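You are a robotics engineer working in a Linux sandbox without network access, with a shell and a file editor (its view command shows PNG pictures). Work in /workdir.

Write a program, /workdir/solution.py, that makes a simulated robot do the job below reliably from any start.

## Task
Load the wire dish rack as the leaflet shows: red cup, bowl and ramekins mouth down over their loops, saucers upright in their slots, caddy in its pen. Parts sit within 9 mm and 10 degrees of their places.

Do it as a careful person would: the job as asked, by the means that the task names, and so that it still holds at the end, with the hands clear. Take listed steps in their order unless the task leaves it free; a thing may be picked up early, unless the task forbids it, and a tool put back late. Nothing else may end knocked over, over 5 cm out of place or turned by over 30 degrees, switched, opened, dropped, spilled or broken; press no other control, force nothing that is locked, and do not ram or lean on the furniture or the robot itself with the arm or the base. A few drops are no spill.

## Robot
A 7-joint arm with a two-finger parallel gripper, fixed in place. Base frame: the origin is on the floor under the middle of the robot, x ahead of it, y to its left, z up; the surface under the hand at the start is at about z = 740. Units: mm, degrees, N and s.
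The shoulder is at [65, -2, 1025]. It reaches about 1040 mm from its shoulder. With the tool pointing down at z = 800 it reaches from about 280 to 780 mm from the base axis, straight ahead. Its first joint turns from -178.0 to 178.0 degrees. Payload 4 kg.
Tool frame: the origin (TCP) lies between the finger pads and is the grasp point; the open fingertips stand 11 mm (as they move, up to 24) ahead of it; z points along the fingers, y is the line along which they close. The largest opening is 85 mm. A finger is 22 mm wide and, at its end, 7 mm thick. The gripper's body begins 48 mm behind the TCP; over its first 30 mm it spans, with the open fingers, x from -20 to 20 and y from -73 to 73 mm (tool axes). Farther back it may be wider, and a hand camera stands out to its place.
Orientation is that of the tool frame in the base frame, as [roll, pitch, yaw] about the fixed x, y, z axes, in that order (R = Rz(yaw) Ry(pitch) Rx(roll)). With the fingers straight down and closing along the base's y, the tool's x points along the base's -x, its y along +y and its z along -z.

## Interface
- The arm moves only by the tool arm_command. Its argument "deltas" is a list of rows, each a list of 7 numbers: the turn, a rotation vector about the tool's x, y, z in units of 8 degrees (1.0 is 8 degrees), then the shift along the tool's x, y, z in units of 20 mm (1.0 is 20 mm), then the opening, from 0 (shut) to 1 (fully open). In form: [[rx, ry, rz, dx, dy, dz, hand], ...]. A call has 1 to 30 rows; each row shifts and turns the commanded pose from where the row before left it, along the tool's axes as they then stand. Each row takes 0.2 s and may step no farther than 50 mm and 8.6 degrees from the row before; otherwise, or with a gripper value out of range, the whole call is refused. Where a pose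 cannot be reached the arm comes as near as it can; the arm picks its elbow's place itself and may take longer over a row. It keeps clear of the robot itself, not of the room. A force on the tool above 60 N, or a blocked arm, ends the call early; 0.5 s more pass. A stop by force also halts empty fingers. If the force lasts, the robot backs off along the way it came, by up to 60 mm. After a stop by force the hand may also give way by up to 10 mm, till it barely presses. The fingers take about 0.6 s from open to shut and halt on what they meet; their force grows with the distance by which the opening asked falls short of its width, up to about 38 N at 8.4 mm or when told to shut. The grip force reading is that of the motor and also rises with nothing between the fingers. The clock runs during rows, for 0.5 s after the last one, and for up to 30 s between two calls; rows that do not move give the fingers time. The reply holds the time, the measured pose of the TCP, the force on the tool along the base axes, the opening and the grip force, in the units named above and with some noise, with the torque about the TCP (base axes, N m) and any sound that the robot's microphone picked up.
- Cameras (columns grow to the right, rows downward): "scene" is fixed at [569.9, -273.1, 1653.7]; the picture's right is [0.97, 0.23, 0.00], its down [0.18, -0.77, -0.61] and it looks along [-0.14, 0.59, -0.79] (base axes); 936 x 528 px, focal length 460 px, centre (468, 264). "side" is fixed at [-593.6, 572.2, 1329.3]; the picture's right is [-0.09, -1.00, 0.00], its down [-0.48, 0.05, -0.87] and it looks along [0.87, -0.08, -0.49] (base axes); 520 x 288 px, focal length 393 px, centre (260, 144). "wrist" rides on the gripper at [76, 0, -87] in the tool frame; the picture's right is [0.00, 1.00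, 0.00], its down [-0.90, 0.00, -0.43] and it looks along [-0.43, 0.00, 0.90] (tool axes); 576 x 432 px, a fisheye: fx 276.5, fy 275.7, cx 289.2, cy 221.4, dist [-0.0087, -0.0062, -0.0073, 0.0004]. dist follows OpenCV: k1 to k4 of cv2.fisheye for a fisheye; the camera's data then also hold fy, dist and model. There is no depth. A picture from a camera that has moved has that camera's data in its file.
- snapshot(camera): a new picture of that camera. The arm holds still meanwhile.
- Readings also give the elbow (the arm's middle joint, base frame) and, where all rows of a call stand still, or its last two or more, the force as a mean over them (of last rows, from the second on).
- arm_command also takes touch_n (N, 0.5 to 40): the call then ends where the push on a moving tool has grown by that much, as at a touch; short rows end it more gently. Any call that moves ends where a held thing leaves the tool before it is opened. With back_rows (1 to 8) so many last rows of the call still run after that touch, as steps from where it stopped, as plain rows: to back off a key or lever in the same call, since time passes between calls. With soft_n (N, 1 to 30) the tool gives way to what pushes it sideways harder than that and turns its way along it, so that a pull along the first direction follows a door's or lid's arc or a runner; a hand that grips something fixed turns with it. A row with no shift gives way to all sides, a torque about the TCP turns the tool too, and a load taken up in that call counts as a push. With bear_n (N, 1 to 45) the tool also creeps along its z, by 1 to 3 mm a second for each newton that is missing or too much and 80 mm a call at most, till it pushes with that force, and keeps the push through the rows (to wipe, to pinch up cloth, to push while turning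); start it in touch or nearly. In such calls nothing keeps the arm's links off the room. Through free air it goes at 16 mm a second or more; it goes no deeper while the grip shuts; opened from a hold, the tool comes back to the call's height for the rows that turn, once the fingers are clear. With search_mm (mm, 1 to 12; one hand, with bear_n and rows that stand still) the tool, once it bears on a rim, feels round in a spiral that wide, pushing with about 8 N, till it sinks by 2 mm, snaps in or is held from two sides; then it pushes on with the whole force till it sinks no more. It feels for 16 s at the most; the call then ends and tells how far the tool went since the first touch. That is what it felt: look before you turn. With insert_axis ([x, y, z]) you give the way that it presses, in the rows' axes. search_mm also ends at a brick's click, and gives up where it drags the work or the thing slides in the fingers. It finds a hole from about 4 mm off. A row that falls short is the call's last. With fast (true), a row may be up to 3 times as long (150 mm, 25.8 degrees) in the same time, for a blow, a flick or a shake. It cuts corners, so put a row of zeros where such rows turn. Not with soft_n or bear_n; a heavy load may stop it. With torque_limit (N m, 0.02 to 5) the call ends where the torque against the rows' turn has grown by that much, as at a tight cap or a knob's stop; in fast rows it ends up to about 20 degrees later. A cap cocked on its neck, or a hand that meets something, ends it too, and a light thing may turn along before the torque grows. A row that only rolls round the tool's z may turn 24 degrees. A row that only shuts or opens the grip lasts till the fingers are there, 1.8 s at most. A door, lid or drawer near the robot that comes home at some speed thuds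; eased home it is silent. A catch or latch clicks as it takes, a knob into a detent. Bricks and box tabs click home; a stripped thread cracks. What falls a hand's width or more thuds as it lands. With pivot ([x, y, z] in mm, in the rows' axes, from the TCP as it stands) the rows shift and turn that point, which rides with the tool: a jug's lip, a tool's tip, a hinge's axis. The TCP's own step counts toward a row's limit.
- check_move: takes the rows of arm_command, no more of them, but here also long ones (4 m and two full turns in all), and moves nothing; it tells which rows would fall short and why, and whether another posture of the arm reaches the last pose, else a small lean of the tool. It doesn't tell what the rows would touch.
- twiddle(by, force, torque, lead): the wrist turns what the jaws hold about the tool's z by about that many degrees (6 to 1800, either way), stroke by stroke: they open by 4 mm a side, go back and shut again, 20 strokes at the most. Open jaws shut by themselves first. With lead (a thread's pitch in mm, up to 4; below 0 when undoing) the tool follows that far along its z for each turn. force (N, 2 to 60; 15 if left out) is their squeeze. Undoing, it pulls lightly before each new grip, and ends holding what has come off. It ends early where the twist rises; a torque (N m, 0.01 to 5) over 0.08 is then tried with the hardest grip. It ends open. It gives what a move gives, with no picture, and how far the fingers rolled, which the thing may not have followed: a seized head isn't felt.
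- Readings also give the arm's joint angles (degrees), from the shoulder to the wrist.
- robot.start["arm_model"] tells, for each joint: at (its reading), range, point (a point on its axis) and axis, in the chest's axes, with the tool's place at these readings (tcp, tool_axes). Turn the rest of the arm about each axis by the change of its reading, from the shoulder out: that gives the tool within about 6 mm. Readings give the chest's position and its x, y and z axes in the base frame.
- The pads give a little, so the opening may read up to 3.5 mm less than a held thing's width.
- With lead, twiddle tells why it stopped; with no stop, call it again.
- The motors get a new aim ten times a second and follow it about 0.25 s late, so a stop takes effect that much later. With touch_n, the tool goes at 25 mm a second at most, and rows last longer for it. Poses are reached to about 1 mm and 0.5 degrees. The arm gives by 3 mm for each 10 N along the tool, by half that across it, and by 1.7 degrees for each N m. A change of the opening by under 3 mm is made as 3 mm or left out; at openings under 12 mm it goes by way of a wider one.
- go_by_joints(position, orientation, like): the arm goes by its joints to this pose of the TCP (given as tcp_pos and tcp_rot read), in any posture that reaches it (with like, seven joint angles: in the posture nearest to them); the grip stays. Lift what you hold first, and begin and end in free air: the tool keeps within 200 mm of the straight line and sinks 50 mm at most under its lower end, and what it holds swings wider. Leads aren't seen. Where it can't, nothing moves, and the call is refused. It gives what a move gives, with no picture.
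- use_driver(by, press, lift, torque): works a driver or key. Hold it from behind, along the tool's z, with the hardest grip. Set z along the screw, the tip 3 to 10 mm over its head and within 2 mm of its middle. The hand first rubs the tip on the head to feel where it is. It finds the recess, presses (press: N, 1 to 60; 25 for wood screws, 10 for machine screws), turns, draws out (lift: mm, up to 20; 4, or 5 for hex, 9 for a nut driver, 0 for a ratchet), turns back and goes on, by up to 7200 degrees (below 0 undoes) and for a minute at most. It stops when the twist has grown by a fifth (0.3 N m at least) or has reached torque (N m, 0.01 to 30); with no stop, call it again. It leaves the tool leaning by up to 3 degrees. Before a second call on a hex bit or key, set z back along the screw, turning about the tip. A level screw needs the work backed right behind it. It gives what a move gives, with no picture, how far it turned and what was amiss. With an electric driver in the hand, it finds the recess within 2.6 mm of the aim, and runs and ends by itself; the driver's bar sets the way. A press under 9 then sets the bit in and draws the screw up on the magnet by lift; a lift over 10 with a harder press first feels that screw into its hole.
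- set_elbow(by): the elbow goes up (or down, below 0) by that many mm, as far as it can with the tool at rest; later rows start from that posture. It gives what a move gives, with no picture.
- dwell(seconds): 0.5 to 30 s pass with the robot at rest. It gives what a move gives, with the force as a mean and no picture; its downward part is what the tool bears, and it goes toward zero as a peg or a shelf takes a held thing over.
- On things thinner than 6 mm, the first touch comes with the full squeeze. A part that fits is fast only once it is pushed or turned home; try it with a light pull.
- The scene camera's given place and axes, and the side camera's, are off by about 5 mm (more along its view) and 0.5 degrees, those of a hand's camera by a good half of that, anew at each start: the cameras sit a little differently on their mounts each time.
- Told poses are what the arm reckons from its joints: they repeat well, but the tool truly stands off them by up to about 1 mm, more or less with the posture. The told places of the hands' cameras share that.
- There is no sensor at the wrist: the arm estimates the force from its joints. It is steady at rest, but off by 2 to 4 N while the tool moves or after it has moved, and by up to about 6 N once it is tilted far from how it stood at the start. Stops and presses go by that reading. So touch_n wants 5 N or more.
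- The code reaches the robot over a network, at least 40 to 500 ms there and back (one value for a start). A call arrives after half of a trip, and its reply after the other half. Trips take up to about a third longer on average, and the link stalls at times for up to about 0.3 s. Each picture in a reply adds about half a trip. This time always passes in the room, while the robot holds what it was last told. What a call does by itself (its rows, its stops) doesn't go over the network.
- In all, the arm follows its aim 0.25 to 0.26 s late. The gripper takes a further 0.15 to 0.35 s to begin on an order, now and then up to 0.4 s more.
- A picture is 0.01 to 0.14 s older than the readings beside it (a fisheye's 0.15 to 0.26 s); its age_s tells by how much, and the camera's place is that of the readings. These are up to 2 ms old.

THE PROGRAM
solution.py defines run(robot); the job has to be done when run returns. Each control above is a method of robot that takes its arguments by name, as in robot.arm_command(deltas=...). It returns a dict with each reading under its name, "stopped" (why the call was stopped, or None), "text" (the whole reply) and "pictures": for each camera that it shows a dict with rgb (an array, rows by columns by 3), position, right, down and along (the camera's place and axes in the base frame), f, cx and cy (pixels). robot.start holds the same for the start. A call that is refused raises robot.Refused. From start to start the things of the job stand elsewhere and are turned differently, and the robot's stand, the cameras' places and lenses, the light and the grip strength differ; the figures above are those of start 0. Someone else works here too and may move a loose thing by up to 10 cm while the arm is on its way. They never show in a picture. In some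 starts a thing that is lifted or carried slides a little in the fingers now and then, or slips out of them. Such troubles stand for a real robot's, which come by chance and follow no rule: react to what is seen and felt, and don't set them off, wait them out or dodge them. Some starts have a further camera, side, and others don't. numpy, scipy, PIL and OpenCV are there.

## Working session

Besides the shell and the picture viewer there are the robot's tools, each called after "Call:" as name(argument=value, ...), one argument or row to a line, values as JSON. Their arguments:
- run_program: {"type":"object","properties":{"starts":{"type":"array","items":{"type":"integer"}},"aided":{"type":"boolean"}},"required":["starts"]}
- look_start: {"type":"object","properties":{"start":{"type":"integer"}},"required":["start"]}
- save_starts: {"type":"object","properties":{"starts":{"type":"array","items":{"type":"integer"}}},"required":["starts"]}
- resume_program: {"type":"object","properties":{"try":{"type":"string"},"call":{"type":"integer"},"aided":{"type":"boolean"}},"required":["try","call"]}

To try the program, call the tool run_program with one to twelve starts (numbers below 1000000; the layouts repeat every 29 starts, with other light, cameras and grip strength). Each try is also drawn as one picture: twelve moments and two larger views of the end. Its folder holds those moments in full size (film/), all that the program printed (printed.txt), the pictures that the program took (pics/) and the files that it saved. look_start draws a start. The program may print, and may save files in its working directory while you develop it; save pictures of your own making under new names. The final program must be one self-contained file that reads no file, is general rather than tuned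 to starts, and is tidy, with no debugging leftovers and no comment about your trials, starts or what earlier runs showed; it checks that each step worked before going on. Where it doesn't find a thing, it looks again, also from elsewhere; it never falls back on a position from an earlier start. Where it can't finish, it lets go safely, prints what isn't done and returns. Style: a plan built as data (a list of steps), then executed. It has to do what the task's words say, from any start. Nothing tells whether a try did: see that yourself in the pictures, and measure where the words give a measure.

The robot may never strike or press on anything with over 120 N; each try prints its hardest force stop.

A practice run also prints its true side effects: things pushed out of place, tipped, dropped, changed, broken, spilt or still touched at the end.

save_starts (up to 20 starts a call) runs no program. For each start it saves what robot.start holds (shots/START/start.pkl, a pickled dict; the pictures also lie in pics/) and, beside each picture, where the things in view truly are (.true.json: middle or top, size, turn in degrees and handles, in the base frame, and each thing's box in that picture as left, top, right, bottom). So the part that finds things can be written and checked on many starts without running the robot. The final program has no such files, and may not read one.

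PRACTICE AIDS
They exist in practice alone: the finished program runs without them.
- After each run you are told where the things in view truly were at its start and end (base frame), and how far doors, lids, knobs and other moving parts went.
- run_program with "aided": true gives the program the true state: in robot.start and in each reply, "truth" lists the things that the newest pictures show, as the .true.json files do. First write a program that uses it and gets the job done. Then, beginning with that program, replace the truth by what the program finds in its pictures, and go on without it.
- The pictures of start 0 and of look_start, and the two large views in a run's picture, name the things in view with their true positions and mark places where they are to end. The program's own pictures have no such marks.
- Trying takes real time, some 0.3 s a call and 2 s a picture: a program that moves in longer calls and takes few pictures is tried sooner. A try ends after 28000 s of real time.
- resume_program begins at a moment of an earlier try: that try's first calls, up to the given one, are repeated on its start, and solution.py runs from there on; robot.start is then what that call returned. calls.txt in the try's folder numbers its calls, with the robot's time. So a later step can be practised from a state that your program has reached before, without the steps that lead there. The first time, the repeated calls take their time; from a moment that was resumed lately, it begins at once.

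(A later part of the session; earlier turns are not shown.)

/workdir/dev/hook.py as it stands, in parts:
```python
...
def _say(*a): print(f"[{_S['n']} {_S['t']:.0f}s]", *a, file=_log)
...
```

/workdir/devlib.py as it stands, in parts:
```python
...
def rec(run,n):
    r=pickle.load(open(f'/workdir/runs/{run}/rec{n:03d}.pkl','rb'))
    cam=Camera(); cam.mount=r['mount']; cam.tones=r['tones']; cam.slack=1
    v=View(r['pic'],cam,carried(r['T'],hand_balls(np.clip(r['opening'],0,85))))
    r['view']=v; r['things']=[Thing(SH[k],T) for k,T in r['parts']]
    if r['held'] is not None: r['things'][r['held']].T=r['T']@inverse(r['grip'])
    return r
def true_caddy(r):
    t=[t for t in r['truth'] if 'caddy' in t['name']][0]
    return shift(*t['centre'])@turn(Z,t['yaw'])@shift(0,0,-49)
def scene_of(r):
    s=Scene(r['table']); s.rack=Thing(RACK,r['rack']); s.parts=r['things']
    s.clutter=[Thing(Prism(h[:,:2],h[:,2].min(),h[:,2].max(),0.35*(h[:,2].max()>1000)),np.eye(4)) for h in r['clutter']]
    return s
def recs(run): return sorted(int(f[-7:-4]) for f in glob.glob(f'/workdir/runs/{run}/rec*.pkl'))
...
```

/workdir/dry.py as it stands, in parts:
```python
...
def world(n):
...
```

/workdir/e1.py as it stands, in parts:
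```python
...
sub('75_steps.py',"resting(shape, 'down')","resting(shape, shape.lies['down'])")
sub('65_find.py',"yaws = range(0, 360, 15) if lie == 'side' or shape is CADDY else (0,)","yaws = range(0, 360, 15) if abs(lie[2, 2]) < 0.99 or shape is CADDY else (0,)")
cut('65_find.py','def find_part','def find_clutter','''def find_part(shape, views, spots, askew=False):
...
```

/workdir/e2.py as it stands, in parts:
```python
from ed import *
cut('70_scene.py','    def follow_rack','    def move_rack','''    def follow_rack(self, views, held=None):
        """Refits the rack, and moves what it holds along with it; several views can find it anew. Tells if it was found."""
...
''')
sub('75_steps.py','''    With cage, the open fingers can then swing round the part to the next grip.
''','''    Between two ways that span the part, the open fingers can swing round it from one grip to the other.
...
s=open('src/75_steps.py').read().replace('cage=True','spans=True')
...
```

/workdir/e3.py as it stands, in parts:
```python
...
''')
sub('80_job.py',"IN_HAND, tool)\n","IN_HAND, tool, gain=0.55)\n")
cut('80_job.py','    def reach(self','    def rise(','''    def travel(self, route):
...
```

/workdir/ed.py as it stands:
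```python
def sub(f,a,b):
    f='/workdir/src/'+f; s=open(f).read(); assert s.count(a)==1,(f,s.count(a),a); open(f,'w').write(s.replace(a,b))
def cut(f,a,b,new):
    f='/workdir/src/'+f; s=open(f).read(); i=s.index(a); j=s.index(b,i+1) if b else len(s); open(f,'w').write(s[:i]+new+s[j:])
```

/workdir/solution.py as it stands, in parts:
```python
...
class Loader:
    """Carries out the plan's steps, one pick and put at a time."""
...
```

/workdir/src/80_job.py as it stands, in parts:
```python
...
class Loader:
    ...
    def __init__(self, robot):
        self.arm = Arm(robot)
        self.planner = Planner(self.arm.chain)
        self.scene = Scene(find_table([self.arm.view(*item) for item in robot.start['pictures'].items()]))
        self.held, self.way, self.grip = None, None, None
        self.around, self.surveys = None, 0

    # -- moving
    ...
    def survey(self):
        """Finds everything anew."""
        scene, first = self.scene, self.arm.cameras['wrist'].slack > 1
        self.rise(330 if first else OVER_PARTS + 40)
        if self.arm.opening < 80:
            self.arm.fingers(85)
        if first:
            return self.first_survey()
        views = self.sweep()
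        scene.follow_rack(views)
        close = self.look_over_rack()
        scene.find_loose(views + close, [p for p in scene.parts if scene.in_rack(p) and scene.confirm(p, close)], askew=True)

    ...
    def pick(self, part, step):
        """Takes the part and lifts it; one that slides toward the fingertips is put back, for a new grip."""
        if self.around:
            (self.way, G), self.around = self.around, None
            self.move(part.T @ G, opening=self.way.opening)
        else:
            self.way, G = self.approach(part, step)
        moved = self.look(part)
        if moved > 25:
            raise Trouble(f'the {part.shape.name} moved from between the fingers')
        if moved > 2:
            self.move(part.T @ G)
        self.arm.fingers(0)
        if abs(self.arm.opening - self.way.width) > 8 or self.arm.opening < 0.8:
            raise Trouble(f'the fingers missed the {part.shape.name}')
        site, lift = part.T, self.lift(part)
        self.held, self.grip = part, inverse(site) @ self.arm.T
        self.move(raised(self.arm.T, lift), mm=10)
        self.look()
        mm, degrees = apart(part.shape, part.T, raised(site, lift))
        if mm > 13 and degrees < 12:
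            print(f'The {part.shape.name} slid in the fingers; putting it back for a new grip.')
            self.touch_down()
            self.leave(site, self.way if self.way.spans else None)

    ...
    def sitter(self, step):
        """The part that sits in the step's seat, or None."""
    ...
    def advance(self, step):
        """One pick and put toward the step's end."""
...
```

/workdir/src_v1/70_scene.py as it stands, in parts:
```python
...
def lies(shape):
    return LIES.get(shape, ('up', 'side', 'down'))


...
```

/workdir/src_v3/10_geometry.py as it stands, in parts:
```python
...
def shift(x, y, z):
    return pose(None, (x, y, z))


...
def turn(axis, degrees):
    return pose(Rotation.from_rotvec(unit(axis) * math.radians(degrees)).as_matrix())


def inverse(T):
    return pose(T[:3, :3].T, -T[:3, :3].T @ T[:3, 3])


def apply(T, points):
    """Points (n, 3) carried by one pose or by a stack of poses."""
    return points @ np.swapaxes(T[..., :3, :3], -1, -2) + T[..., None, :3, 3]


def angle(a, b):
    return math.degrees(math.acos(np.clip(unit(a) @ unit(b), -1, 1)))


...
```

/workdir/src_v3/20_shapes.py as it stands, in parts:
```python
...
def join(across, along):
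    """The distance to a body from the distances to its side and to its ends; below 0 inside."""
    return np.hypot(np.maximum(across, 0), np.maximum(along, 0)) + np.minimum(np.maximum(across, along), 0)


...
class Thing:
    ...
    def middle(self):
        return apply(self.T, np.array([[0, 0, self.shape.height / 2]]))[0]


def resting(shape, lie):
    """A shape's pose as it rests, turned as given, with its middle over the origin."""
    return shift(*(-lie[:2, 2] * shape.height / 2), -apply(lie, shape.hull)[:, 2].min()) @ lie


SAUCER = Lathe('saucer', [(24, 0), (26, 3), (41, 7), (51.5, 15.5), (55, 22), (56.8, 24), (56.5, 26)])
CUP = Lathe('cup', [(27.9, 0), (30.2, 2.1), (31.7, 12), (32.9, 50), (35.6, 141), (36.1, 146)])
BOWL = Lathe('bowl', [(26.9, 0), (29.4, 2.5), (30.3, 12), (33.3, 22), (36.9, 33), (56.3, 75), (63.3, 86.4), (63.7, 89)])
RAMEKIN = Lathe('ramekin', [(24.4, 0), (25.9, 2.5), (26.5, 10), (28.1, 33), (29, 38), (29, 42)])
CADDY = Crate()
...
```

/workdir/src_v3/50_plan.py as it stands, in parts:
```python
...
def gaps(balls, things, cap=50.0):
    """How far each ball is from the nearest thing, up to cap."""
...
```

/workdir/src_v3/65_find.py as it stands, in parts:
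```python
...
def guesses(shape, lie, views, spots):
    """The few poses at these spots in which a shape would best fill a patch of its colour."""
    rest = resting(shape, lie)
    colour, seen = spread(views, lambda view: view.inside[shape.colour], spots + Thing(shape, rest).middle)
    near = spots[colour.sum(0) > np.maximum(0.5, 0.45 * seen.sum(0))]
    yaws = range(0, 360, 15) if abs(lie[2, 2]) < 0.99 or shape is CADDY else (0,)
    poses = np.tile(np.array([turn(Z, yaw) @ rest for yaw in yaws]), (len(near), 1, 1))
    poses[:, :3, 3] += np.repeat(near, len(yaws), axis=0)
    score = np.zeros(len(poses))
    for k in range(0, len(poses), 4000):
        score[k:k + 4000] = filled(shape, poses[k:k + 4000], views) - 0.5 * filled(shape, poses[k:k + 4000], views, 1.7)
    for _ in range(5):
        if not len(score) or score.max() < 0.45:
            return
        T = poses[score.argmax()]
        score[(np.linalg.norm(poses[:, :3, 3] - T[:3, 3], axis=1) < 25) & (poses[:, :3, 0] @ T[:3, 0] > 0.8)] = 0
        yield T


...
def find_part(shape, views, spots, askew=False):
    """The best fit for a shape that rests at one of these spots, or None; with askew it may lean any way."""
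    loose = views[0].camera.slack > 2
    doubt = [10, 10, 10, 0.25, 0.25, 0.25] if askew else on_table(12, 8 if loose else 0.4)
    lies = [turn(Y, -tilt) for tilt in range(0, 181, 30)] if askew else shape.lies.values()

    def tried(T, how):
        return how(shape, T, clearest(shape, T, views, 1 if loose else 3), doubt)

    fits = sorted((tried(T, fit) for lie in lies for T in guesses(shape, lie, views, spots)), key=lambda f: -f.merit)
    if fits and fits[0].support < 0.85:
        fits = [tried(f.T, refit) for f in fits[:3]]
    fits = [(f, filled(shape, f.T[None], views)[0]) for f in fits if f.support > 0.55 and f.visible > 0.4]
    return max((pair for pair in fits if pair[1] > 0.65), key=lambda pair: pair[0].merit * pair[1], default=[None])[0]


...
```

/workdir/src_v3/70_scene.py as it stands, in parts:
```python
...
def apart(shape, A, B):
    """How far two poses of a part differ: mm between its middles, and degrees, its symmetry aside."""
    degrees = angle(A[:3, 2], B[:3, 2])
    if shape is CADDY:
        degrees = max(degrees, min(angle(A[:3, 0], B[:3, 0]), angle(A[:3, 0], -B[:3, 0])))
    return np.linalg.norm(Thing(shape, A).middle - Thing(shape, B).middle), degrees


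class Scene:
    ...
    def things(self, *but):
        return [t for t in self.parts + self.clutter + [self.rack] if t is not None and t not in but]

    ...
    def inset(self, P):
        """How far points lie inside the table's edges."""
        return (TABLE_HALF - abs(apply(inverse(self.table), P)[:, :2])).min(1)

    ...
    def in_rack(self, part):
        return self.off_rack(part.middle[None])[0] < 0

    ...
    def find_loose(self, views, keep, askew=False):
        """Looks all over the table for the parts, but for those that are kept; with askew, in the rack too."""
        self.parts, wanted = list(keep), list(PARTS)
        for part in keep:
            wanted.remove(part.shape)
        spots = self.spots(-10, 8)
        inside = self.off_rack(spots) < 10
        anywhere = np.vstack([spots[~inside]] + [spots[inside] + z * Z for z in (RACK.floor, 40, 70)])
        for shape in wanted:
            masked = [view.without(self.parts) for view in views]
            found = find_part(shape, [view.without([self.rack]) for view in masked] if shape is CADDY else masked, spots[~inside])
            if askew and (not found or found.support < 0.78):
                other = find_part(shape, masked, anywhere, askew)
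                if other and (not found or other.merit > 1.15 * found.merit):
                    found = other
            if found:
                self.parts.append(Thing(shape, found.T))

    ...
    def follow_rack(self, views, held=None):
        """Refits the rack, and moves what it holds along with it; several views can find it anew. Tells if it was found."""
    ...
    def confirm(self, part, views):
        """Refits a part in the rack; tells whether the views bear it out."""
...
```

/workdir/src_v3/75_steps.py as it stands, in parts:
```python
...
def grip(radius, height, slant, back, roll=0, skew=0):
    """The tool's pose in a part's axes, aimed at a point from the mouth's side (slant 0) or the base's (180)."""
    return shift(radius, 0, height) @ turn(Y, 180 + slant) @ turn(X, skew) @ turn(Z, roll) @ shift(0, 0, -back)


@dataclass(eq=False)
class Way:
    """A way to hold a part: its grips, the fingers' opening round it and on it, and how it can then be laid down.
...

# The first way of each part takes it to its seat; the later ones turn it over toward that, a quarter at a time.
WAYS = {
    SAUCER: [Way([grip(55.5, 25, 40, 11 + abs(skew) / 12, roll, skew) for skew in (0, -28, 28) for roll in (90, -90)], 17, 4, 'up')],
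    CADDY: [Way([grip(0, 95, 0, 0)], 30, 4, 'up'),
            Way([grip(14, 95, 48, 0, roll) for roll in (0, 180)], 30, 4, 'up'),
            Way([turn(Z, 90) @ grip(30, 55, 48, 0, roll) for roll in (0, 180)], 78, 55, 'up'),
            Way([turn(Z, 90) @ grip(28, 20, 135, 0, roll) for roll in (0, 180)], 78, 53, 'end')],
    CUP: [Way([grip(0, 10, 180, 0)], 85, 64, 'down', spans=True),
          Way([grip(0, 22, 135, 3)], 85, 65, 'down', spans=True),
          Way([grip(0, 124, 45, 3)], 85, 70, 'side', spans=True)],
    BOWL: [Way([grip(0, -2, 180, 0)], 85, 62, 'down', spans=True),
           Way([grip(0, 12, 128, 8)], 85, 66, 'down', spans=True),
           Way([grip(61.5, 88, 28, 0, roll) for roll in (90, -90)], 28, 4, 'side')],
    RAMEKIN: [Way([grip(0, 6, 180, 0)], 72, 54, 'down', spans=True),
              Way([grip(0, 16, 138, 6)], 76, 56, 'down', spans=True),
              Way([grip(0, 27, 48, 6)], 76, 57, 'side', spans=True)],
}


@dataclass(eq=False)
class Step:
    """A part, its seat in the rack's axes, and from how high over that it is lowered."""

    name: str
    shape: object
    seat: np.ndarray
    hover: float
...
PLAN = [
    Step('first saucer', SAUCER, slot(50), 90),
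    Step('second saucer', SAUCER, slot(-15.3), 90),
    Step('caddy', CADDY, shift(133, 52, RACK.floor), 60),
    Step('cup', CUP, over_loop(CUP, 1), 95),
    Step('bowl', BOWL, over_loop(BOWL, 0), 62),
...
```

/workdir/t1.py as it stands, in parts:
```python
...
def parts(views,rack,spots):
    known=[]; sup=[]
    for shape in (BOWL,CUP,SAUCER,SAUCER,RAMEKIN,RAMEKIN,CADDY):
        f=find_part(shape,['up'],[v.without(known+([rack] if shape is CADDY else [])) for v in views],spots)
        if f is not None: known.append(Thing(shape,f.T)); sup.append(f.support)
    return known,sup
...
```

View /workdir/v/a.png

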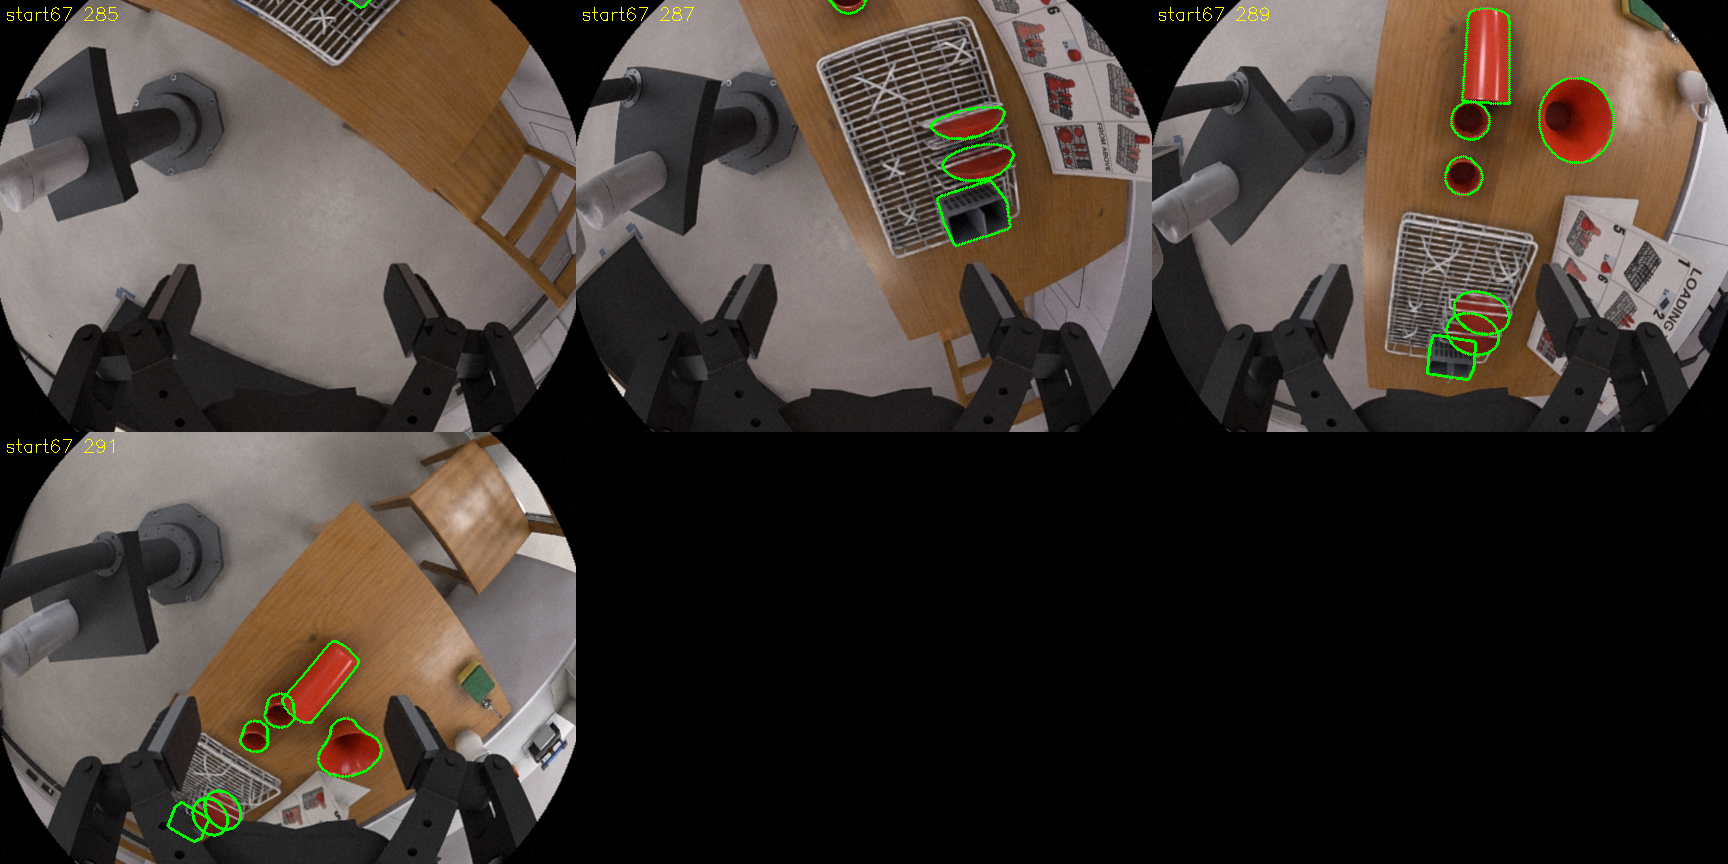

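```bash
cd /workdir; cat > e4.py <<'EOF'
from ed import *
sub('65_find.py',"    yaws = range(0, 360, 15) if abs(lie[2, 2]) < 0.99 or shape is CADDY else (0,)\n",
"    yaws = range(0, 360, 15) if abs(lie[2, 2]) < 0.99 else range(0, 180, 10) if shape is CADDY else (0,)\n")
sub('65_find.py',"(poses[:, :3, 0] @ T[:3, 0] > 0.8)] = 0","(abs(poses[:, :3, 0] @ T[:3, 0]) > 0.8)] = 0")
sub('65_find.py',"""    if fits and fits[0].support < 0.85:
        fits = [tried(f.T, refit) for f in fits[:3]]
""","""    if fits and (fits[0].support < 0.85 or fits[0].visible < 0.7):
        fits = [tried(f.T, refit) for k, f in enumerate(fits) if k < 3 or askew and f.support > 0.3]
""")
sub('70_scene.py',"if askew and (not found or found.support < 0.78):","if askew and (not found or found.support < 0.78 or found.visible < 0.7):")
sub('80_job.py',"[p for p in scene.parts if scene.in_rack(p) and scene.confirm(p, close)], askew=True)","[p for p in map(self.sitter, PLAN) if p and scene.confirm(p, close)], askew=True)")
sub('80_job.py',"""        if mm > 13 and degrees < 12:
""","""        self.put_back = degrees < 12 and mm > (22 if self.put_back else 13)
        if self.put_back:
""")
sub('80_job.py',"        self.around, self.surveys = None, 0\n","        self.around, self.put_back, self.surveys = None, False, 0\n")
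sub('75_steps.py',"""          Way([grip(0, 124, 45, 3)], 85, 70, 'side', spans=True)],""","""          Way([grip(0, 124, 45, 3)], 85, 70, 'side', spans=True),
          Way([grip(0, 60, 90, 3)], 85, 66, 'side', spans=True)],""")
sub('75_steps.py',"""              Way([grip(0, 27, 48, 6)], 76, 57, 'side', spans=True)],""","""              Way([grip(0, 27, 48, 6)], 76, 57, 'side', spans=True),
              Way([grip(0, 21, 90, 6)], 76, 56, 'side', spans=True)],""")
sub('75_steps.py',"the later ones turn it over toward that, a quarter at a time.","the later ones turn it over toward that, a quarter at a time,\n# or move it out of a tight place.")
EOF
python e4.py; grep -n "abs(poses" src/65_find.py
cat > t17.py <<'EOF'
from devlib import *
import time
CASES=[('011_start67',93,105),('011_start67',108,120),('011_start67',128,142),('011_start67',270,282),('009_start15',312,328),('009_start9',79,92),('008_start5',405,440),('008_start12',113,135),('009_start0',176,193),('009_start27',277,294),('011_start73',33,52),('009_start15',62,85),('010_start31',54,72)]
for run,a,b in CASES[int(sys.argv[1])::2]:
    R=[rec(run,n) for n in recs(run) if a<=n<=b][:7]; s=scene_of(R[-1]); views=[r['view'] for r in R]; t=time.time()
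    s.follow_rack(views[-3:])
    seated=[p for p in s.parts if any(p.shape is st.shape and apart(p.shape,p.T,s.rack.T@st.seat)[0]<7.5 and apart(p.shape,p.T,s.rack.T@st.seat)[1]<8.5 for st in PLAN)]
    s.find_loose(views,[] if len(sys.argv)>2 else [p for p in seated if s.confirm(p,views[-3:])],True)
    tr={(t['name'],tuple(t['centre'])):t for r in R for t in r['truth']}.values(); out=[]
    for p in s.parts:
        c=[t for t in tr if t['name'].endswith(p.shape.name)]
        if not c: out.append(f'{p.shape.name} FALSE'); continue
        t_=min(c,key=lambda t:np.linalg.norm(p.middle-t['centre'])); out.append(f"{p.shape.name[:3]} {np.linalg.norm(p.middle-t_['centre']):.1f} {angle(p.T[:3,2],Z):.0f}/{t_.get('tilt')}")
    print(run,R[0]['n'],len(R),'%.0fs'%(time.time()-t),len(s.parts),' | '.join(out),flush=True)
EOF
export OMP_NUM_THREADS=1 OPENBLAS_NUM_THREADS=1; (python t17.py 0 & python t17.py 1; wait) 2>&1 | cut -c1-220
```

```text
106:        score[(np.linalg.norm(poses[:, :3, 3] - T[:3, 3], axis=1) < 25) & (abs(poses[:, :3, 0] @ T[:3, 0]) > 0.8)] = 0
011_start67 93 7 39s 7 sau 1.1 85/86 | sau 2.1 87/86 | bow 1.2 0/0 | cup 0.8 0/0 | ram 0.6 0/0 | ram 1.5 0/0 | cad 0.8 2/0
011_start67 108 7 47s 7 sau 1.4 86/86 | sau 1.8 87/86 | bow 1.4 0/0 | cup 1.3 0/0 | ram 1.3 0/0 | ram 1.2 0/0 | cad 1.4 2/0
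011_start67 130 7 30s 7 sau 1.4 86/86 | sau 1.6 86/86 | bow 1.3 0/0 | cup 0.7 0/0 | ram 0.6 0/0 | ram 1.4 0/0 | cad 0.6 1/0
009_start15 316 7 3s 7 sau 1.3 86/86 | bow 1.5 180/180 | cup 1.1 180/180 | sau 1.5 86/86 | ram 0.9 179/180 | cad 1.5 0/0 | ram 1.2 53/56
011_start67 270 7 40s 7 sau 1.6 86/86 | sau 1.6 87/86 | bow 1.4 0/0 | cup 2.5 88/88 | ram 1.2 0/0 | ram 2.2 0/0 | cad 1.0 1/0
008_start5 405 7 31s 6 sau 0.9 86/86 | sau 6.1 84/86 | cad 1.2 1/0 | bow 2.3 163/163 | ram 6.4 0/0 | ram 359.2 174/0
009_start0 180 7 3s 7 cup 1.9 180/180 | sau 2.8 88/87 | sau 2.6 88/88 | cad 2.0 1/0 | bow 2.9 68/67 | ram 1.1 0/0 | ram 1.0 0/0
009_start9 80 7 26s 7 sau 1.9 87/86 | sau 0.9 85/86 | bow 1.2 0/0 | cup 0.5 0/0 | ram 1.8 0/0 | ram 0.7 0/0 | cad 1.5 0/0
011_start73 38 7 10s 7 bow 0.9 0/0 | cup 0.6 0/0 | sau 1.2 0/0 | sau 0.5 0/0 | ram 0.5 0/0 | ram 0.7 0/0 | cad 0.8 0/0
010_start31 59 7 8s 7 sau 1.9 86/86 | bow 1.3 0/0 | cup 0.4 0/0 | sau 0.7 0/0 | ram 1.1 0/0 | ram 0.3 0/0 | cad 0.4 0/0
008_start12 113 7 29s 7 sau 1.0 86/86 | sau 1.4 87/86 | bow 1.0 0/0 | cup 1.0 0/0 | ram 1.5 0/0 | ram 0.9 0/0 | cad 1.5 88/88
009_start27 283 6 1s 7 bow 1.0 180/180 | cup 0.8 180/180 | sau 1.4 88/88 | sau 0.8 87/86 | cad 0.7 1/0 | ram 1.0 180/180 | ram 0.5 85/85
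009_start15 65 7 9s 7 sau 1.7 87/86 | bow 1.6 0/0 | cup 1.0 0/0 | sau 1.0 0/0 | ram 1.5 0/0 | ram 0.7 0/0 | cad 2.0 0/0
```

```bash
cd /workdir; cat dry.py | head -70
```

```text
from devlib import *
import time, traceback
class Sim:
    Refused=RuntimeError
    def __init__(self,start):
        self.start=start; self.chain=Chain(start); self.q=np.radians(start['joint angles']); self.T=tool_pose(start); self.w=85; self.L=None; self.travel=0; self.room=99; self.calls=0; self.gap=99; self.edge=999; self.high=0
    def reply(self):
        r=self.chain.room(self.q); self.room=min(self.room,r)
        if r<3: print('   low room',np.degrees(self.q).round(),[f.name for f in traceback.extract_stack()[-6:-1]])
        return {'tcp_pos':self.T[:3,3],'tcp_rot':Rotation.from_matrix(self.T[:3,:3]).as_euler('xyz',degrees=True),'joint angles':np.degrees(self.q),'gripper_width':self.w,'ft_force':[0,0,0],'stopped':None}
    def go_by_joints(self,position,orientation,like):
        L=self.L; self.calls+=1; qs=np.linspace(self.q,np.radians(like),25); T=self.chain.forward(qs)[0]; b=carried(T,L.hand())
        self.gap=min(self.gap,gaps(b,L.scene.things(L.held)+L.planner.body).min())
        if L.held:
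            P=(T@inverse(L.grip)@shift(0,0,L.held.shape.height/2))[:,:3,3]; self.edge=min(self.edge,L.scene.inset(P).min()); lb=carried(T,load_balls(L.held.shape,L.grip))
            self.high=max(self.high,(lb[...,2].min(1)-740).max())
        self.travel+=np.degrees(abs(np.radians(like)-self.q).max()); self.q=np.radians(like); self.T=self.chain.forward(self.q[None])[0][0]; return self.reply()
    def arm_command(self,deltas,**k):
        for r in deltas:
            self.T=self.T@pose(Rotation.from_rotvec(np.radians(np.array(r[:3])*8)).as_matrix(),np.array(r[3:6])*20)
            self.q=self.chain.solve(self.q[None],self.T,3)[0][0]
            if r[6]>0: self.w=r[6]*85
            elif self.L.want: self.w=self.L.want
        self.T=self.chain.forward(self.q[None])[0][0]
        return self.reply()
def world(n):
    start=pickle.load(open(f'shots/{n}/start.pkl','rb')); sim=Sim(start); L=Loader(sim); sim.L=L
    tr={}
    for cam in ('scene','side','wrist'):
        for t in json.load(open(f'shots/{n}/pics/000_{cam}.true.json'))['things']: tr[(t['name'],tuple(t['centre']))]=t
    th=[Thing(KINDS[t['name']],shift(*t['centre'][:2],740)@turn(Z,t['yaw'])) for t in tr.values() if t['name'] in KINDS]
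    L.scene.rack=[t for t in th if t.shape is RACK][0]; L.scene.parts=[t for t in th if t.shape is not RACK]
    lf=[t for t in tr.values() if 'leaflet' in t['name']]
    tab=L.scene.table; back=tab[:3,1]*np.sign(tab[:3,1]@tab[:3,3])
    T=shift(*lf[0]['centre'][:2],0)@turn(Z,lf[0]['yaw']) if lf else shift(*(L.scene.rack.T[:2,3]+back[:2]*(290 if abs(L.scene.rack.T[:3,0]@back)<.5 else 345)),0)@turn(Z,heading(back)+90)
    L.scene.clutter=[Thing(Prism(apply(T,corners((-210,-97,0),(210,97,0)))[:,:2],740,1015,.35),np.eye(4))]
    if os.path.exists(f'runs/006_start{n}/log.pkl'):
        if not os.path.exists(f'v/clutter{n}.pkl'):
            arm,V,truth=survey_data(n); table=find_table(V['start']+V['over']); W=V['over'][:5]
            calibrate(truth,W+V['rack'],(14,10,7,5,3)); table=refine_table(table,W)
            pickle.dump((table,[c.shape.hull for c in find_clutter(W,V['over'][5:],table,truth)]),open(f'v/clutter{n}.pkl','wb'))
        L.scene.table,cl=pickle.load(open(f'v/clutter{n}.pkl','rb'))
        L.scene.clutter=[Thing(Prism(h[:,:2],740,h[:,2].max(),.35*(h[:,2].max()>1000)),np.eye(4)) for h in cl]
    return sim,L
if __name__=='__main__':
  for n in map(int,sys.argv[1:]):
    sim,L=world(n); out=[]; t0=time.time(); slow=[0]
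    def look(target=None,rack=False):
        if L.held: L.held.T=L.arm.T@inverse(L.grip)
        return 0
    L.look=look; L.want=None
    fing=L.arm.fingers
    def fingers(*o):
        if o==(0,): L.want=L.way.width
        return fing(*o)
    L.arm.fingers=fingers
    reach=L.reach
    def rc(*a):
        t=time.time(); c=reach(*a); slow[0]=max(slow[0],time.time()-t)
        if c: out.append(f'{c.cost:.0f}'+(f'^{sim.high/10:.0f}' if sim.high else '')); sim.high=0
        elif a[0]: out.append(f'[-{len(L.planner.rank(a[0],L.scene.things(L.held,*a[1:]),L.arm.q))}]')
        return c
    L.reach=rc
    for step in PLAN:
        out.append('|'+step.shape.name[:3])
        try:
            for k in range(6):
                if not L.sitter(step): L.advance(step)
            if not L.sitter(step): raise Trouble('loop')
        except Trouble as e:
```

```bash
cd /workdir; cat > dry2.py <<'EOF'
# offline: a part lands somewhere at random; can it be brought to its seat?
from dry import *
import collections
def rig(n):
    sim,L=world(n); L.want=None; ways=[]
    def look(target=None,rack=False):
        if L.held: L.held.T=L.arm.T@inverse(L.grip)
        return 0
    L.look=look; fing=L.arm.fingers
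    def fingers(*o):
        if o==(0,): L.want=L.way.width; ways.append([w for ws in WAYS.values() for w in ws if w is L.way] and next(ws.index(L.way) for ws in WAYS.values() if L.way in ws))
        return fing(*o)
    L.arm.fingers=fingers
    return sim,L,ways
def go(L,step):
    try:
        for k in range(8):
            if L.sitter(step): return 'ok'
            L.advance(step)
        return 'loop'
    except Trouble as e: return str(e)
if __name__=='__main__':
  if sys.argv[1]=='67':
    for k in (2,3):
        sim,L,ways=rig(9); r=rec('011_start67',297); s=scene_of(r); L.scene=s
        c=[p for p in s.parts if p.shape is CADDY][0]; c.T=true_caddy(r)
        print(PLAN[k].name,go(L,PLAN[k]),ways,sim.gap,sim.room)
  else:
    rng=np.random.default_rng(int(sys.argv[1])); t0=time.time(); stat=collections.Counter()
    while time.time()-t0<float(sys.argv[2]):
        n=int(rng.integers(29)); k=int(rng.choice([2,3,3,4,4,5,5])); sim,L,ways=rig(n); s=L.scene
        if len(s.parts)<7: continue
        done=[]
        for st in PLAN[:k]:
            p=[p for p in s.parts if p.shape is st.shape and p not in done][0]; p.T=s.rack.T@st.seat; done.append(p)
        step=PLAN[k]; p=[p for p in s.parts if p.shape is step.shape and p not in done][0]; home=p.middle.copy()
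        if k==5:
            q=[q for q in s.parts if q.shape is RAMEKIN and q is not p][0]
        lie='side' if step.shape is not CADDY else rng.choice(['side','end'])
        for _ in range(200):
            c=home+(s.rack.T[:3,3]-home)*rng.uniform(0,.6)+rng.normal(0,70,3)
            p.T=shift(c[0],c[1],740)@turn(Z,rng.uniform(0,360))@resting(p.shape,p.shape.lies[lie]); H=apply(p.T,p.shape.hull)
            if s.inset(H).min()>0 and gaps(np.c_[H,np.zeros(len(H))],s.things(p)).min()>0: break
        if k==5: s.parts.remove(q); s.clutter.append(q)
        T0=p.T.copy(); res=go(L,step); stat[step.shape.name,res=='ok']+=1
        if res!='ok': print(n,step.name,lie,res,ways,'at',Thing(p.shape,T0).middle.round(),'axis',T0[:3,2].round(1),'gap %.0f'%gaps(np.c_[H,np.zeros(len(H))],s.things(p)).min(),flush=True)
    print(sorted(stat.items()))
EOF
export OMP_NUM_THREADS=1 OPENBLAS_NUM_THREADS=1; python dry2.py 67 2>&1 | tail -5; (python dry2.py 1 300 & python dry2.py 2 300; wait) 2>&1 | cut -c1-200 | head -60
```

```text
caddy ok [0] 31.617326298797877 21.341899744896125
cup ok [3, 1, 0] 0.01502484652367464 23.76466261346662
25 bowl side there is no clear way to the bowl [] at [415. 416. 783.] axis [0.4 0.8 0.4] gap 38
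6 first ramekin side there is no clear way to the ramekin [] at [222. 264. 767.] axis [-0.5  0.9  0.1] gap 13
14 caddy end there is no clear way to the caddy [] at [372. 265. 789.] axis [-1.  -0.3  0. ] gap 23
19 first ramekin side there is no clear way to the ramekin [] at [394.  77. 767.] axis [1.  0.  0.1] gap 7
6 first ramekin side there is no clear way to the ramekin [] at [205. 451. 767.] axis [-0.6 -0.8  0.1] gap 14
26 caddy end there is no clear way to the caddy [] at [393. 334. 789.] axis [-0.6  0.8  0. ] gap 23
20 bowl side there is no clear way to the bowl [] at [474. 190. 783.] axis [0.7 0.6 0.4] gap 43
28 bowl side there is no clear way to the bowl [] at [801. 230. 783.] axis [0.  0.9 0.4] gap 38
22 caddy end there is no clear way to the caddy [] at [ 32. 471. 789.] axis [-0.3  1.   0. ] gap 46
21 caddy side there is no clear way to the caddy [] at [419. 341. 767.] axis [ 0.5 -0.9  0. ] gap 50
9 caddy end there is no clear way to the caddy [] at [389. 496. 789.] axis [0.9 0.3 0. ] gap 8
27 first ramekin side there is no clear way to the ramekin [] at [287. 487. 767.] axis [-0.6  0.8  0.1] gap 2
5 first ramekin side there is no clear way to the ramekin [] at [416. -45. 767.] axis [ 1.  -0.2  0.1] gap 2
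11 caddy side there is no clear way to the caddy [] at [326. 329. 767.] axis [ 0.4 -0.9  0. ] gap 22
5 caddy side there is no clear way to the caddy [] at [533. -21. 767.] axis [-0.6 -0.8  0. ] gap 20
9 first ramekin side there is no clear way to the ramekin [] at [399. 385. 767.] axis [-0.9 -0.4  0.1] gap 10
13 bowl side there is no clear way to the bowl [] at [603.  41. 783.] axis [0.9 0.1 0.4] gap 4
15 caddy side there is no clear way to the caddy [] at [ 39. 633. 767.] axis [-0.9  0.3  0. ] gap 39
19 bowl side there is no clear way to the bowl [] at [504. 201. 783.] axis [0.7 0.6 0.4] gap 44
14 first ramekin side there is no clear way to the ramekin [] at [433.  56. 767.] axis [-0.9 -0.5  0.1] gap 12
18 caddy side there is no clear way to the caddy [] at [335. 339. 767.] axis [0.9 0.4 0. ] gap 14
26 bowl side there is no clear way to the bowl [] at [537. 169. 783.] axis [0.7 0.7 0.4] gap 50
24 caddy side there is no clear way to the caddy [] at [542. 268. 767.] axis [ 1.  -0.3  0. ] gap 28
2 caddy side there is no clear way to the caddy [] at [248. 389. 767.] axis [-0.6 -0.8  0. ] gap 50
14 bowl side there is no clear way to the bowl [] at [531. 162. 783.] axis [ 0.9 -0.2  0.4] gap 50
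21 caddy side there is no clear way to the caddy [] at [432. 328. 767.] axis [ 0. -1.  0.] gap 39
21 caddy side there is no clear way to the caddy [] at [428. 307. 767.] axis [0.5 0.8 0. ] gap 2
20 first ramekin side there is no clear way to the ramekin [] at [317. 119. 767.] axis [1.  0.1 0.1] gap 10
3 caddy side there is no clear way to the caddy [] at [440.  96. 767.] axis [-1.   0.3  0. ] gap 11
27 bowl side there is no clear way to the bowl [] at [330. 492. 783.] axis [-0.2  0.9  0.4] gap 13
6 caddy side there is no clear way to the caddy [] at [161. 588. 767.] axis [-0.8 -0.6  0. ] gap 10
7 bowl side there is no clear way to the bowl [] at [465. 823. 783.] axis [ 0.8 -0.5  0.4] gap 50
14 bowl side there is no clear way to the bowl [] at [467. 149. 783.] axis [0.7 0.6 0.4] gap 7
25 caddy side there is no clear way to the caddy [] at [333. 431. 767.] axis [-0.4  0.9  0. ] gap 50
1 bowl side there is no clear way to the bowl [] at [530.  99. 783.] axis [0.9 0.3 0.4] gap 42
2 caddy side there is no clear way to the caddy [] at [400. 340. 767.] axis [-0.4 -0.9  0. ] gap 47
4 caddy side there is no clear way to the caddy [] at [457. 174. 767.] axis [ 1. -0.  0.] gap 27
20 caddy side there is no clear way to the caddy [] at [392. 244. 767.] axis [-0.9  0.4  0. ] gap 15
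9 bowl side there is no clear way to the bowl [] at [405. 508. 783.] axis [0.8 0.4 0.4] gap 18
22 caddy side there is no clear way to the caddy [] at [ 60. 458. 767.] axis [0.7 0.7 0. ] gap 29
0 caddy side there is no clear way to the caddy [] at [-129.  731.  767.] axis [0. 1. 0.] gap 50
10 caddy side there is no clear way to the caddy [] at [389. 296. 767.] axis [0.3 0.9 0. ] gap 19
18 first ramekin side there is no clear way to the ramekin [] at [469. 113. 767.] axis [ 1.  -0.   0.1] gap 4
0 caddy side there is no clear way to the caddy [] at [137. 593. 767.] axis [-0.3  1.   0. ] gap 19
20 bowl side there is no clear way to the bowl [] at [587. 187. 783.] axis [0.8 0.5 0.4] gap 39
24 bowl side there is no clear way to the bowl [] at [585. 207. 783.] axis [0.9 0.1 0.4] gap 50
26 first ramekin side there is no clear way to the ramekin [] at [343.  78. 767.] axis [0.8 0.6 0.1] gap 2
2 bowl side there is no clear way to the bowl [] at [554. 233. 783.] axis [0.9 0.3 0.4] gap 50
3 first ramekin side there is no clear way to the ramekin [] at [332. -53. 767.] axis [-1.  -0.2  0.1] gap 3
9 first ramekin side there is no clear way to the ramekin [] at [336. 335. 767.] axis [-0.3 -0.9  0.1] gap 9
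28 bowl side there is no clear way to the bowl [] at [742. 223. 783.] axis [0.7 0.6 0.4] gap 30
27 first ramekin side there is no clear way to the ramekin [] at [297. 307. 767.] axis [0.  1.  0.1] gap 0
2 caddy side there is no clear way to the caddy [] at [253. 129. 767.] axis [-1.  -0.3  0. ] gap 15
20 cup side there is no clear way to the cup [] at [511. 247. 774.] axis [-0.9 -0.4  0. ] gap 30
10 cup side there is no clear way to the cup [] at [555. 182. 774.] axis [-0.8  0.6  0. ] gap 14
17 caddy side there is no clear way to the caddy [] at [298. 332. 767.] axis [-0.8 -0.5  0. ] gap 21
1 caddy side there is no clear way to the caddy [] at [449. 167. 767.] axis [-0.6 -0.8  0. ] gap 2
8 caddy side there is no clear way to the caddy [] at [102. 422. 767.] axis [-0.1  1.   0. ] gap 10
10 cup side there is no clear way to the cup [] at [588. 143. 774.] axis [-0.8 -0.6  0. ] gap 13
[(('bowl', False), 8), (('bowl', True), 51), (('caddy', False), 16), (('caddy', True), 18), (('cup', False), 2), (('cup', True), 58), (('ramekin', False), 8), (('ramekin', True), 32)]
```

```bash
cd /workdir; cat > e5.py <<'EOF'
from ed import *
cut('75_steps.py',"WAYS = {","@dataclass(eq=False)\nclass Step","""WAYS = {
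    SAUCER: [Way([grip(55.5, 25, 40, 11 + abs(skew) / 12, roll, skew) for skew in (0, -28, 28) for roll in (90, -90)], 17, 4, 'up')],
    CADDY: [Way([grip(0, 95, 0, 0)], 30, 4, 'up'),
            Way([grip(14, 95, 48, 0, roll) for roll in (0, 180)], 30, 4, 'up'),
            Way([turn(Z, 90) @ grip(30, 55, 48, 0, roll) for roll in (0, 180)], 78, 55, 'up'),
            Way([turn(Z, 90) @ grip(28, 20, 135, 0, roll) for roll in (0, 180)], 78, 53, 'end'),
            Way([turn(Z, 90) @ grip(35, 40, 90, 0, roll) for roll in (0, 180)], 72, 54, 'end'),
            Way([grip(14, 91, 85, 0, roll) for roll in (0, 180)], 30, 4, 'side')],
    CUP: [Way([grip(0, 10, 180, 0)], 85, 64, 'down', spans=True),
          Way([grip(0, 22, 135, 3)], 85, 65, 'down', spans=True),
          Way([grip(0, 124, 45, 3)], 85, 70, 'side', spans=True),
          Way([grip(0, 60, 90, 3)], 85, 66, 'side', spans=True)],
    BOWL: [Way([grip(0, -2, 180, 0)], 85, 62, 'down', spans=True),
           Way([grip(0, 12, 128, 8)], 85, 64, 'down', spans=True),
           Way([grip(61.5, 88, 28, 0, roll) for roll in (90, -90)], 28, 4, 'side'),
           Way([grip(0, 6, 90, 8)], 85, 62, 'side', spans=True)],
    RAMEKIN: [Way([grip(0, 6, 180, 0)], 72, 54, 'down', spans=True),
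              Way([grip(0, 16, 138, 6)], 76, 56, 'down', spans=True),
              Way([grip(0, 27, 48, 6)], 76, 57, 'side', spans=True),
              Way([grip(0, 21, 90, 6)], 76, 56, 'side', spans=True),
              Way([grip(0, 21, 90, 18, roll) for roll in (90, -90)], 56, 42, 'side')],
}


""")
EOF
python e5.py
export OMP_NUM_THREADS=1 OPENBLAS_NUM_THREADS=1; (python dry2.py 1 300 & python dry2.py 2 300; wait) 2>&1 | cut -c1-200 | head -60
```

```text
26 caddy end there is no clear way to the caddy [] at [393. 334. 789.] axis [-0.6  0.8  0. ] gap 23
28 bowl side there is no clear way to the bowl [] at [801. 230. 783.] axis [0.  0.9 0.4] gap 38
24 caddy side there is no clear way to the caddy [] at [542. 268. 767.] axis [ 1.  -0.3  0. ] gap 28
21 caddy side there is no clear way to the caddy [] at [432. 328. 767.] axis [ 0. -1.  0.] gap 39
3 caddy side there is no clear way to the caddy [] at [440.  96. 767.] axis [-1.   0.3  0. ] gap 11
7 bowl side there is no clear way to the bowl [] at [465. 823. 783.] axis [ 0.8 -0.5  0.4] gap 50
9 bowl side there is no clear way to the bowl [] at [405. 508. 783.] axis [0.8 0.4 0.4] gap 18
0 caddy side there is no clear way to the caddy [] at [-129.  731.  767.] axis [0. 1. 0.] gap 50
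[(('bowl', False), 1), (('bowl', True), 47), (('caddy', False), 3), (('caddy', True), 15), (('cup', True), 51), (('ramekin', True), 35)]
[(('bowl', False), 2), (('bowl', True), 45), (('caddy', False), 2), (('caddy', True), 25), (('cup', True), 40), (('ramekin', True), 28)]
```

```bash
cd /workdir; cat > dev/force.py <<'EOF'

_script = {CADDY: [(1, 'side'), (5, None), (2, 'end'), (4, None)], CUP: [(2, None), (3, None)], BOWL: [(2, None), (3, None)], RAMEKIN: [(2, None), (4, None), (3, None)]}
_approach, _lay = Loader.approach, Loader.lay
def _f_approach(self, part, step):
    s = _script.get(part.shape)
    if not s: return _approach(self, part, step)
    k, lie = s.pop(0); old = WAYS[part.shape]; way = copy.copy(old[k]); way.lie = lie or way.lie
    _say('FORCED', part.shape.name, k, way.lie)
    WAYS[part.shape] = [Way([], 0, 0, ''), way]
    try: return _approach(self, part, step)
    finally: WAYS[part.shape] = old
def _f_lay(self, go_on): return _lay(self, go_on and not _script.get(self.held.shape))
Loader.approach, Loader.lay = _f_approach, _f_lay
EOF
cat src/*.py dev/hook.py dev/force.py > solution.py
```

```text
(no output)
```

Call:
run_program(
  starts=[61,58,86,65],
  aided=true,
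)

```text
start 61: the program ran to its end; ended at 993 s after 529 calls; force stops 0; side effects: none; picture: runs/012_start61/film.png
truly, at the start (base frame, mm): wire dish rack middle [463.0, -201.0, 782.0], turned -103.0 degrees; red cup middle [745.0, 131.0, 813.0], turned 6.0 degrees; red bowl middle [636.0, 309.0, 785.0], turned 117.0 degrees; red ramekin middle [368.0, 75.0, 761.0], turned -167.0 degrees; red saucer middle [378.0, -528.0, 753.0], turned 96.0 degrees; red ramekin middle [350.0, 180.0, 761.0], turned 174.0 degrees; red saucer middle [569.0, -501.0, 753.0], turned -66.0 degrees; spoon caddy middle [364.0, 328.0, 789.0], turned -154.0 degrees
truly, at the end (base frame, mm): wire dish rack middle [461.0, -205.0, 782.0], turned -104.0 degrees; red cup middle [562.0, -102.0, 825.0], turned 2.0 degrees; red bowl middle [440.0, -93.0, 797.0], turned 66.0 degrees; red ramekin middle [382.0, -211.0, 773.0], turned -108.0 degrees; red saucer middle [516.0, -204.0, 807.0], turned 168.0 degrees; red ramekin middle [361.0, -299.0, 773.0], turned 136.0 degrees; red saucer middle [498.0, -267.0, 808.0], turned 166.0 degrees; spoon caddy middle [478.0, -347.0, 801.0], turned 76.0 degrees; rack leaflet middle [761.0, -175.0, 873.0], turned -94.0 degrees
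Looking again: the saucer slipped out of the fingers
Looking again: there is no clear way to the seat of the second saucer
Looking again: there is no clear way to the caddy
Looking again: there is no clear way to the caddy
Looking again: the caddy is not where it was
Looking again: there is no clear way to the caddy
Looking again: the ramekin slipped out of the fingers
The rack is loaded.

start 58: the program ran to its end; ended at 952 s after 503 calls; force stops 0; side effects: none; picture: runs/012_start58/film.png
truly, at the start (base frame, mm): wire dish rack middle [370.0, 303.0, 782.0], turned -51.0 degrees; red cup middle [257.0, 609.0, 813.0], turned -1.0 degrees; red bowl middle [186.0, 787.0, 785.0], turned -56.0 degrees; red ramekin middle [160.0, 491.0, 761.0], turned -167.0 degrees; red saucer middle [546.0, 39.0, 753.0], turned 83.0 degrees; red ramekin middle [50.0, 544.0, 761.0], turned -117.0 degrees; red saucer middle [662.0, 175.0, 753.0], turned -103.0 degrees; spoon caddy middle [-29.0, 628.0, 789.0], turned -127.0 degrees; rack leaflet middle [670.0, 480.0, 873.0], turned -37.0 degrees
truly, at the end (base frame, mm): wire dish rack middle [370.0, 303.0, 782.0], turned -51.0 degrees; red cup middle [350.0, 446.0, 825.0], turned 176.0 degrees; red bowl middle [269.0, 354.0, 797.0], turned 54.0 degrees; red ramekin middle [327.0, 236.0, 773.0], turned -9.0 degrees; red saucer middle [404.0, 348.0, 808.0], turned 49.0 degrees; red ramekin middle [384.0, 167.0, 773.0], turned -178.0 degrees; red saucer middle [442.0, 294.0, 809.0], turned -73.0 degrees; spoon caddy middle [494.0, 231.0, 801.0], turned 129.0 degrees; rack leaflet middle [670.0, 480.0, 873.0], turned -37.0 degrees
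Looking again: the caddy is not where it was
Looking again: the caddy is not where it was
Looking again: there is no clear way to the caddy
Looking again: there is no clear way to the caddy
The rack is loaded.

start 86: the program ran to its end; ended at 1025 s after 547 calls; force stops 0; side effects: none; picture: runs/012_start86/film.png
truly, at the start (base frame, mm): wire dish rack middle [469.0, -169.0, 782.0], turned -90.0 degrees; red cup middle [529.0, 74.0, 813.0], turned -86.0 degrees; red bowl middle [688.0, 300.0, 785.0], turned 131.0 degrees; red ramekin middle [417.0, 149.0, 761.0], turned -164.0 degrees; red saucer middle [317.0, -459.0, 753.0], turned -83.0 degrees; red ramekin middle [391.0, 237.0, 761.0], turned -155.0 degrees; red saucer middle [507.0, -464.0, 753.0], turned 33.0 degrees; spoon caddy middle [415.0, 355.0, 789.0], turned 138.0 degrees; rack leaflet middle [760.0, -67.0, 873.0], turned -98.0 degrees
truly, at the end (base frame, mm): wire dish rack middle [469.0, -169.0, 782.0], turned -90.0 degrees; red cup middle [542.0, -45.0, 825.0], turned 75.0 degrees; red bowl middle [421.0, -65.0, 797.0], turned -119.0 degrees; red ramekin middle [394.0, -283.0, 773.0], turned 106.0 degrees; red saucer middle [519.0, -155.0, 807.0], turned -2.0 degrees; red ramekin middle [393.0, -192.0, 773.0], turned 104.0 degrees; red saucer middle [520.0, -220.0, 807.0], turned 157.0 degrees; spoon caddy middle [519.0, -302.0, 801.0], turned 90.0 degrees; rack leaflet middle [760.0, -67.0, 873.0], turned -98.0 degrees
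Looking again: there is no clear way to the caddy
Looking again: there is no clear way to the caddy
Looking again: the caddy moved from between the fingers
Looking again: the caddy is not where it was
Looking again: the caddy moved from between the fingers
Looking again: there is no clear way to the ramekin
Looking again: there is no clear way to the ramekin
The rack is loaded.

start 65: the program ran to its end; ended at 1362 s after 675 calls; force stops 0; side effects: none; picture: runs/012_start65/film.png
truly, at the start (base frame, mm): wire dish rack middle [447.0, 312.0, 782.0], turned -55.0 degrees; red cup middle [310.0, 670.0, 813.0], turned -131.0 degrees; red bowl middle [392.0, 764.0, 785.0], turned -46.0 degrees; red ramekin middle [204.0, 472.0, 761.0], turned -137.0 degrees; red saucer middle [624.0, 53.0, 753.0], turned -57.0 degrees; red ramekin middle [169.0, 560.0, 761.0], turned -135.0 degrees; red saucer middle [745.0, 185.0, 753.0], turned -58.0 degrees; spoon caddy middle [67.0, 656.0, 789.0], turned -174.0 degrees
truly, at the end (base frame, mm): wire dish rack middle [447.0, 312.0, 782.0], turned -55.0 degrees; red cup middle [436.0, 456.0, 825.0], turned -39.0 degrees; red bowl middle [347.0, 369.0, 797.0], turned 143.0 degrees; red ramekin middle [399.0, 248.0, 773.0], turned 6.0 degrees; red saucer middle [481.0, 351.0, 808.0], turned 29.0 degrees; red ramekin middle [450.0, 174.0, 773.0], turned 15.0 degrees; red saucer middle [519.0, 298.0, 808.0], turned 32.0 degrees; spoon caddy middle [564.0, 232.0, 801.0], turned 125.0 degrees; rack leaflet middle [689.0, 562.0, 873.0], turned -54.0 degrees
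Looking again: there is no clear way to the caddy
Looking again: there is no clear way to the caddy
Looking again: the caddy is not where it was
Looking again: there is no clear way to the caddy
Looking again: the caddy was not found
Looking again: the caddy is not where it was
Looking again: the arm fell short of the pose
Looking again: the arm fell short of the pose
Looking again: the arm fell short of the pose
Looking again: the arm fell short of the pose
Looking again: there is no clear way to the caddy
Looking again: the caddy does not come down in its place
The rack is loaded.
```

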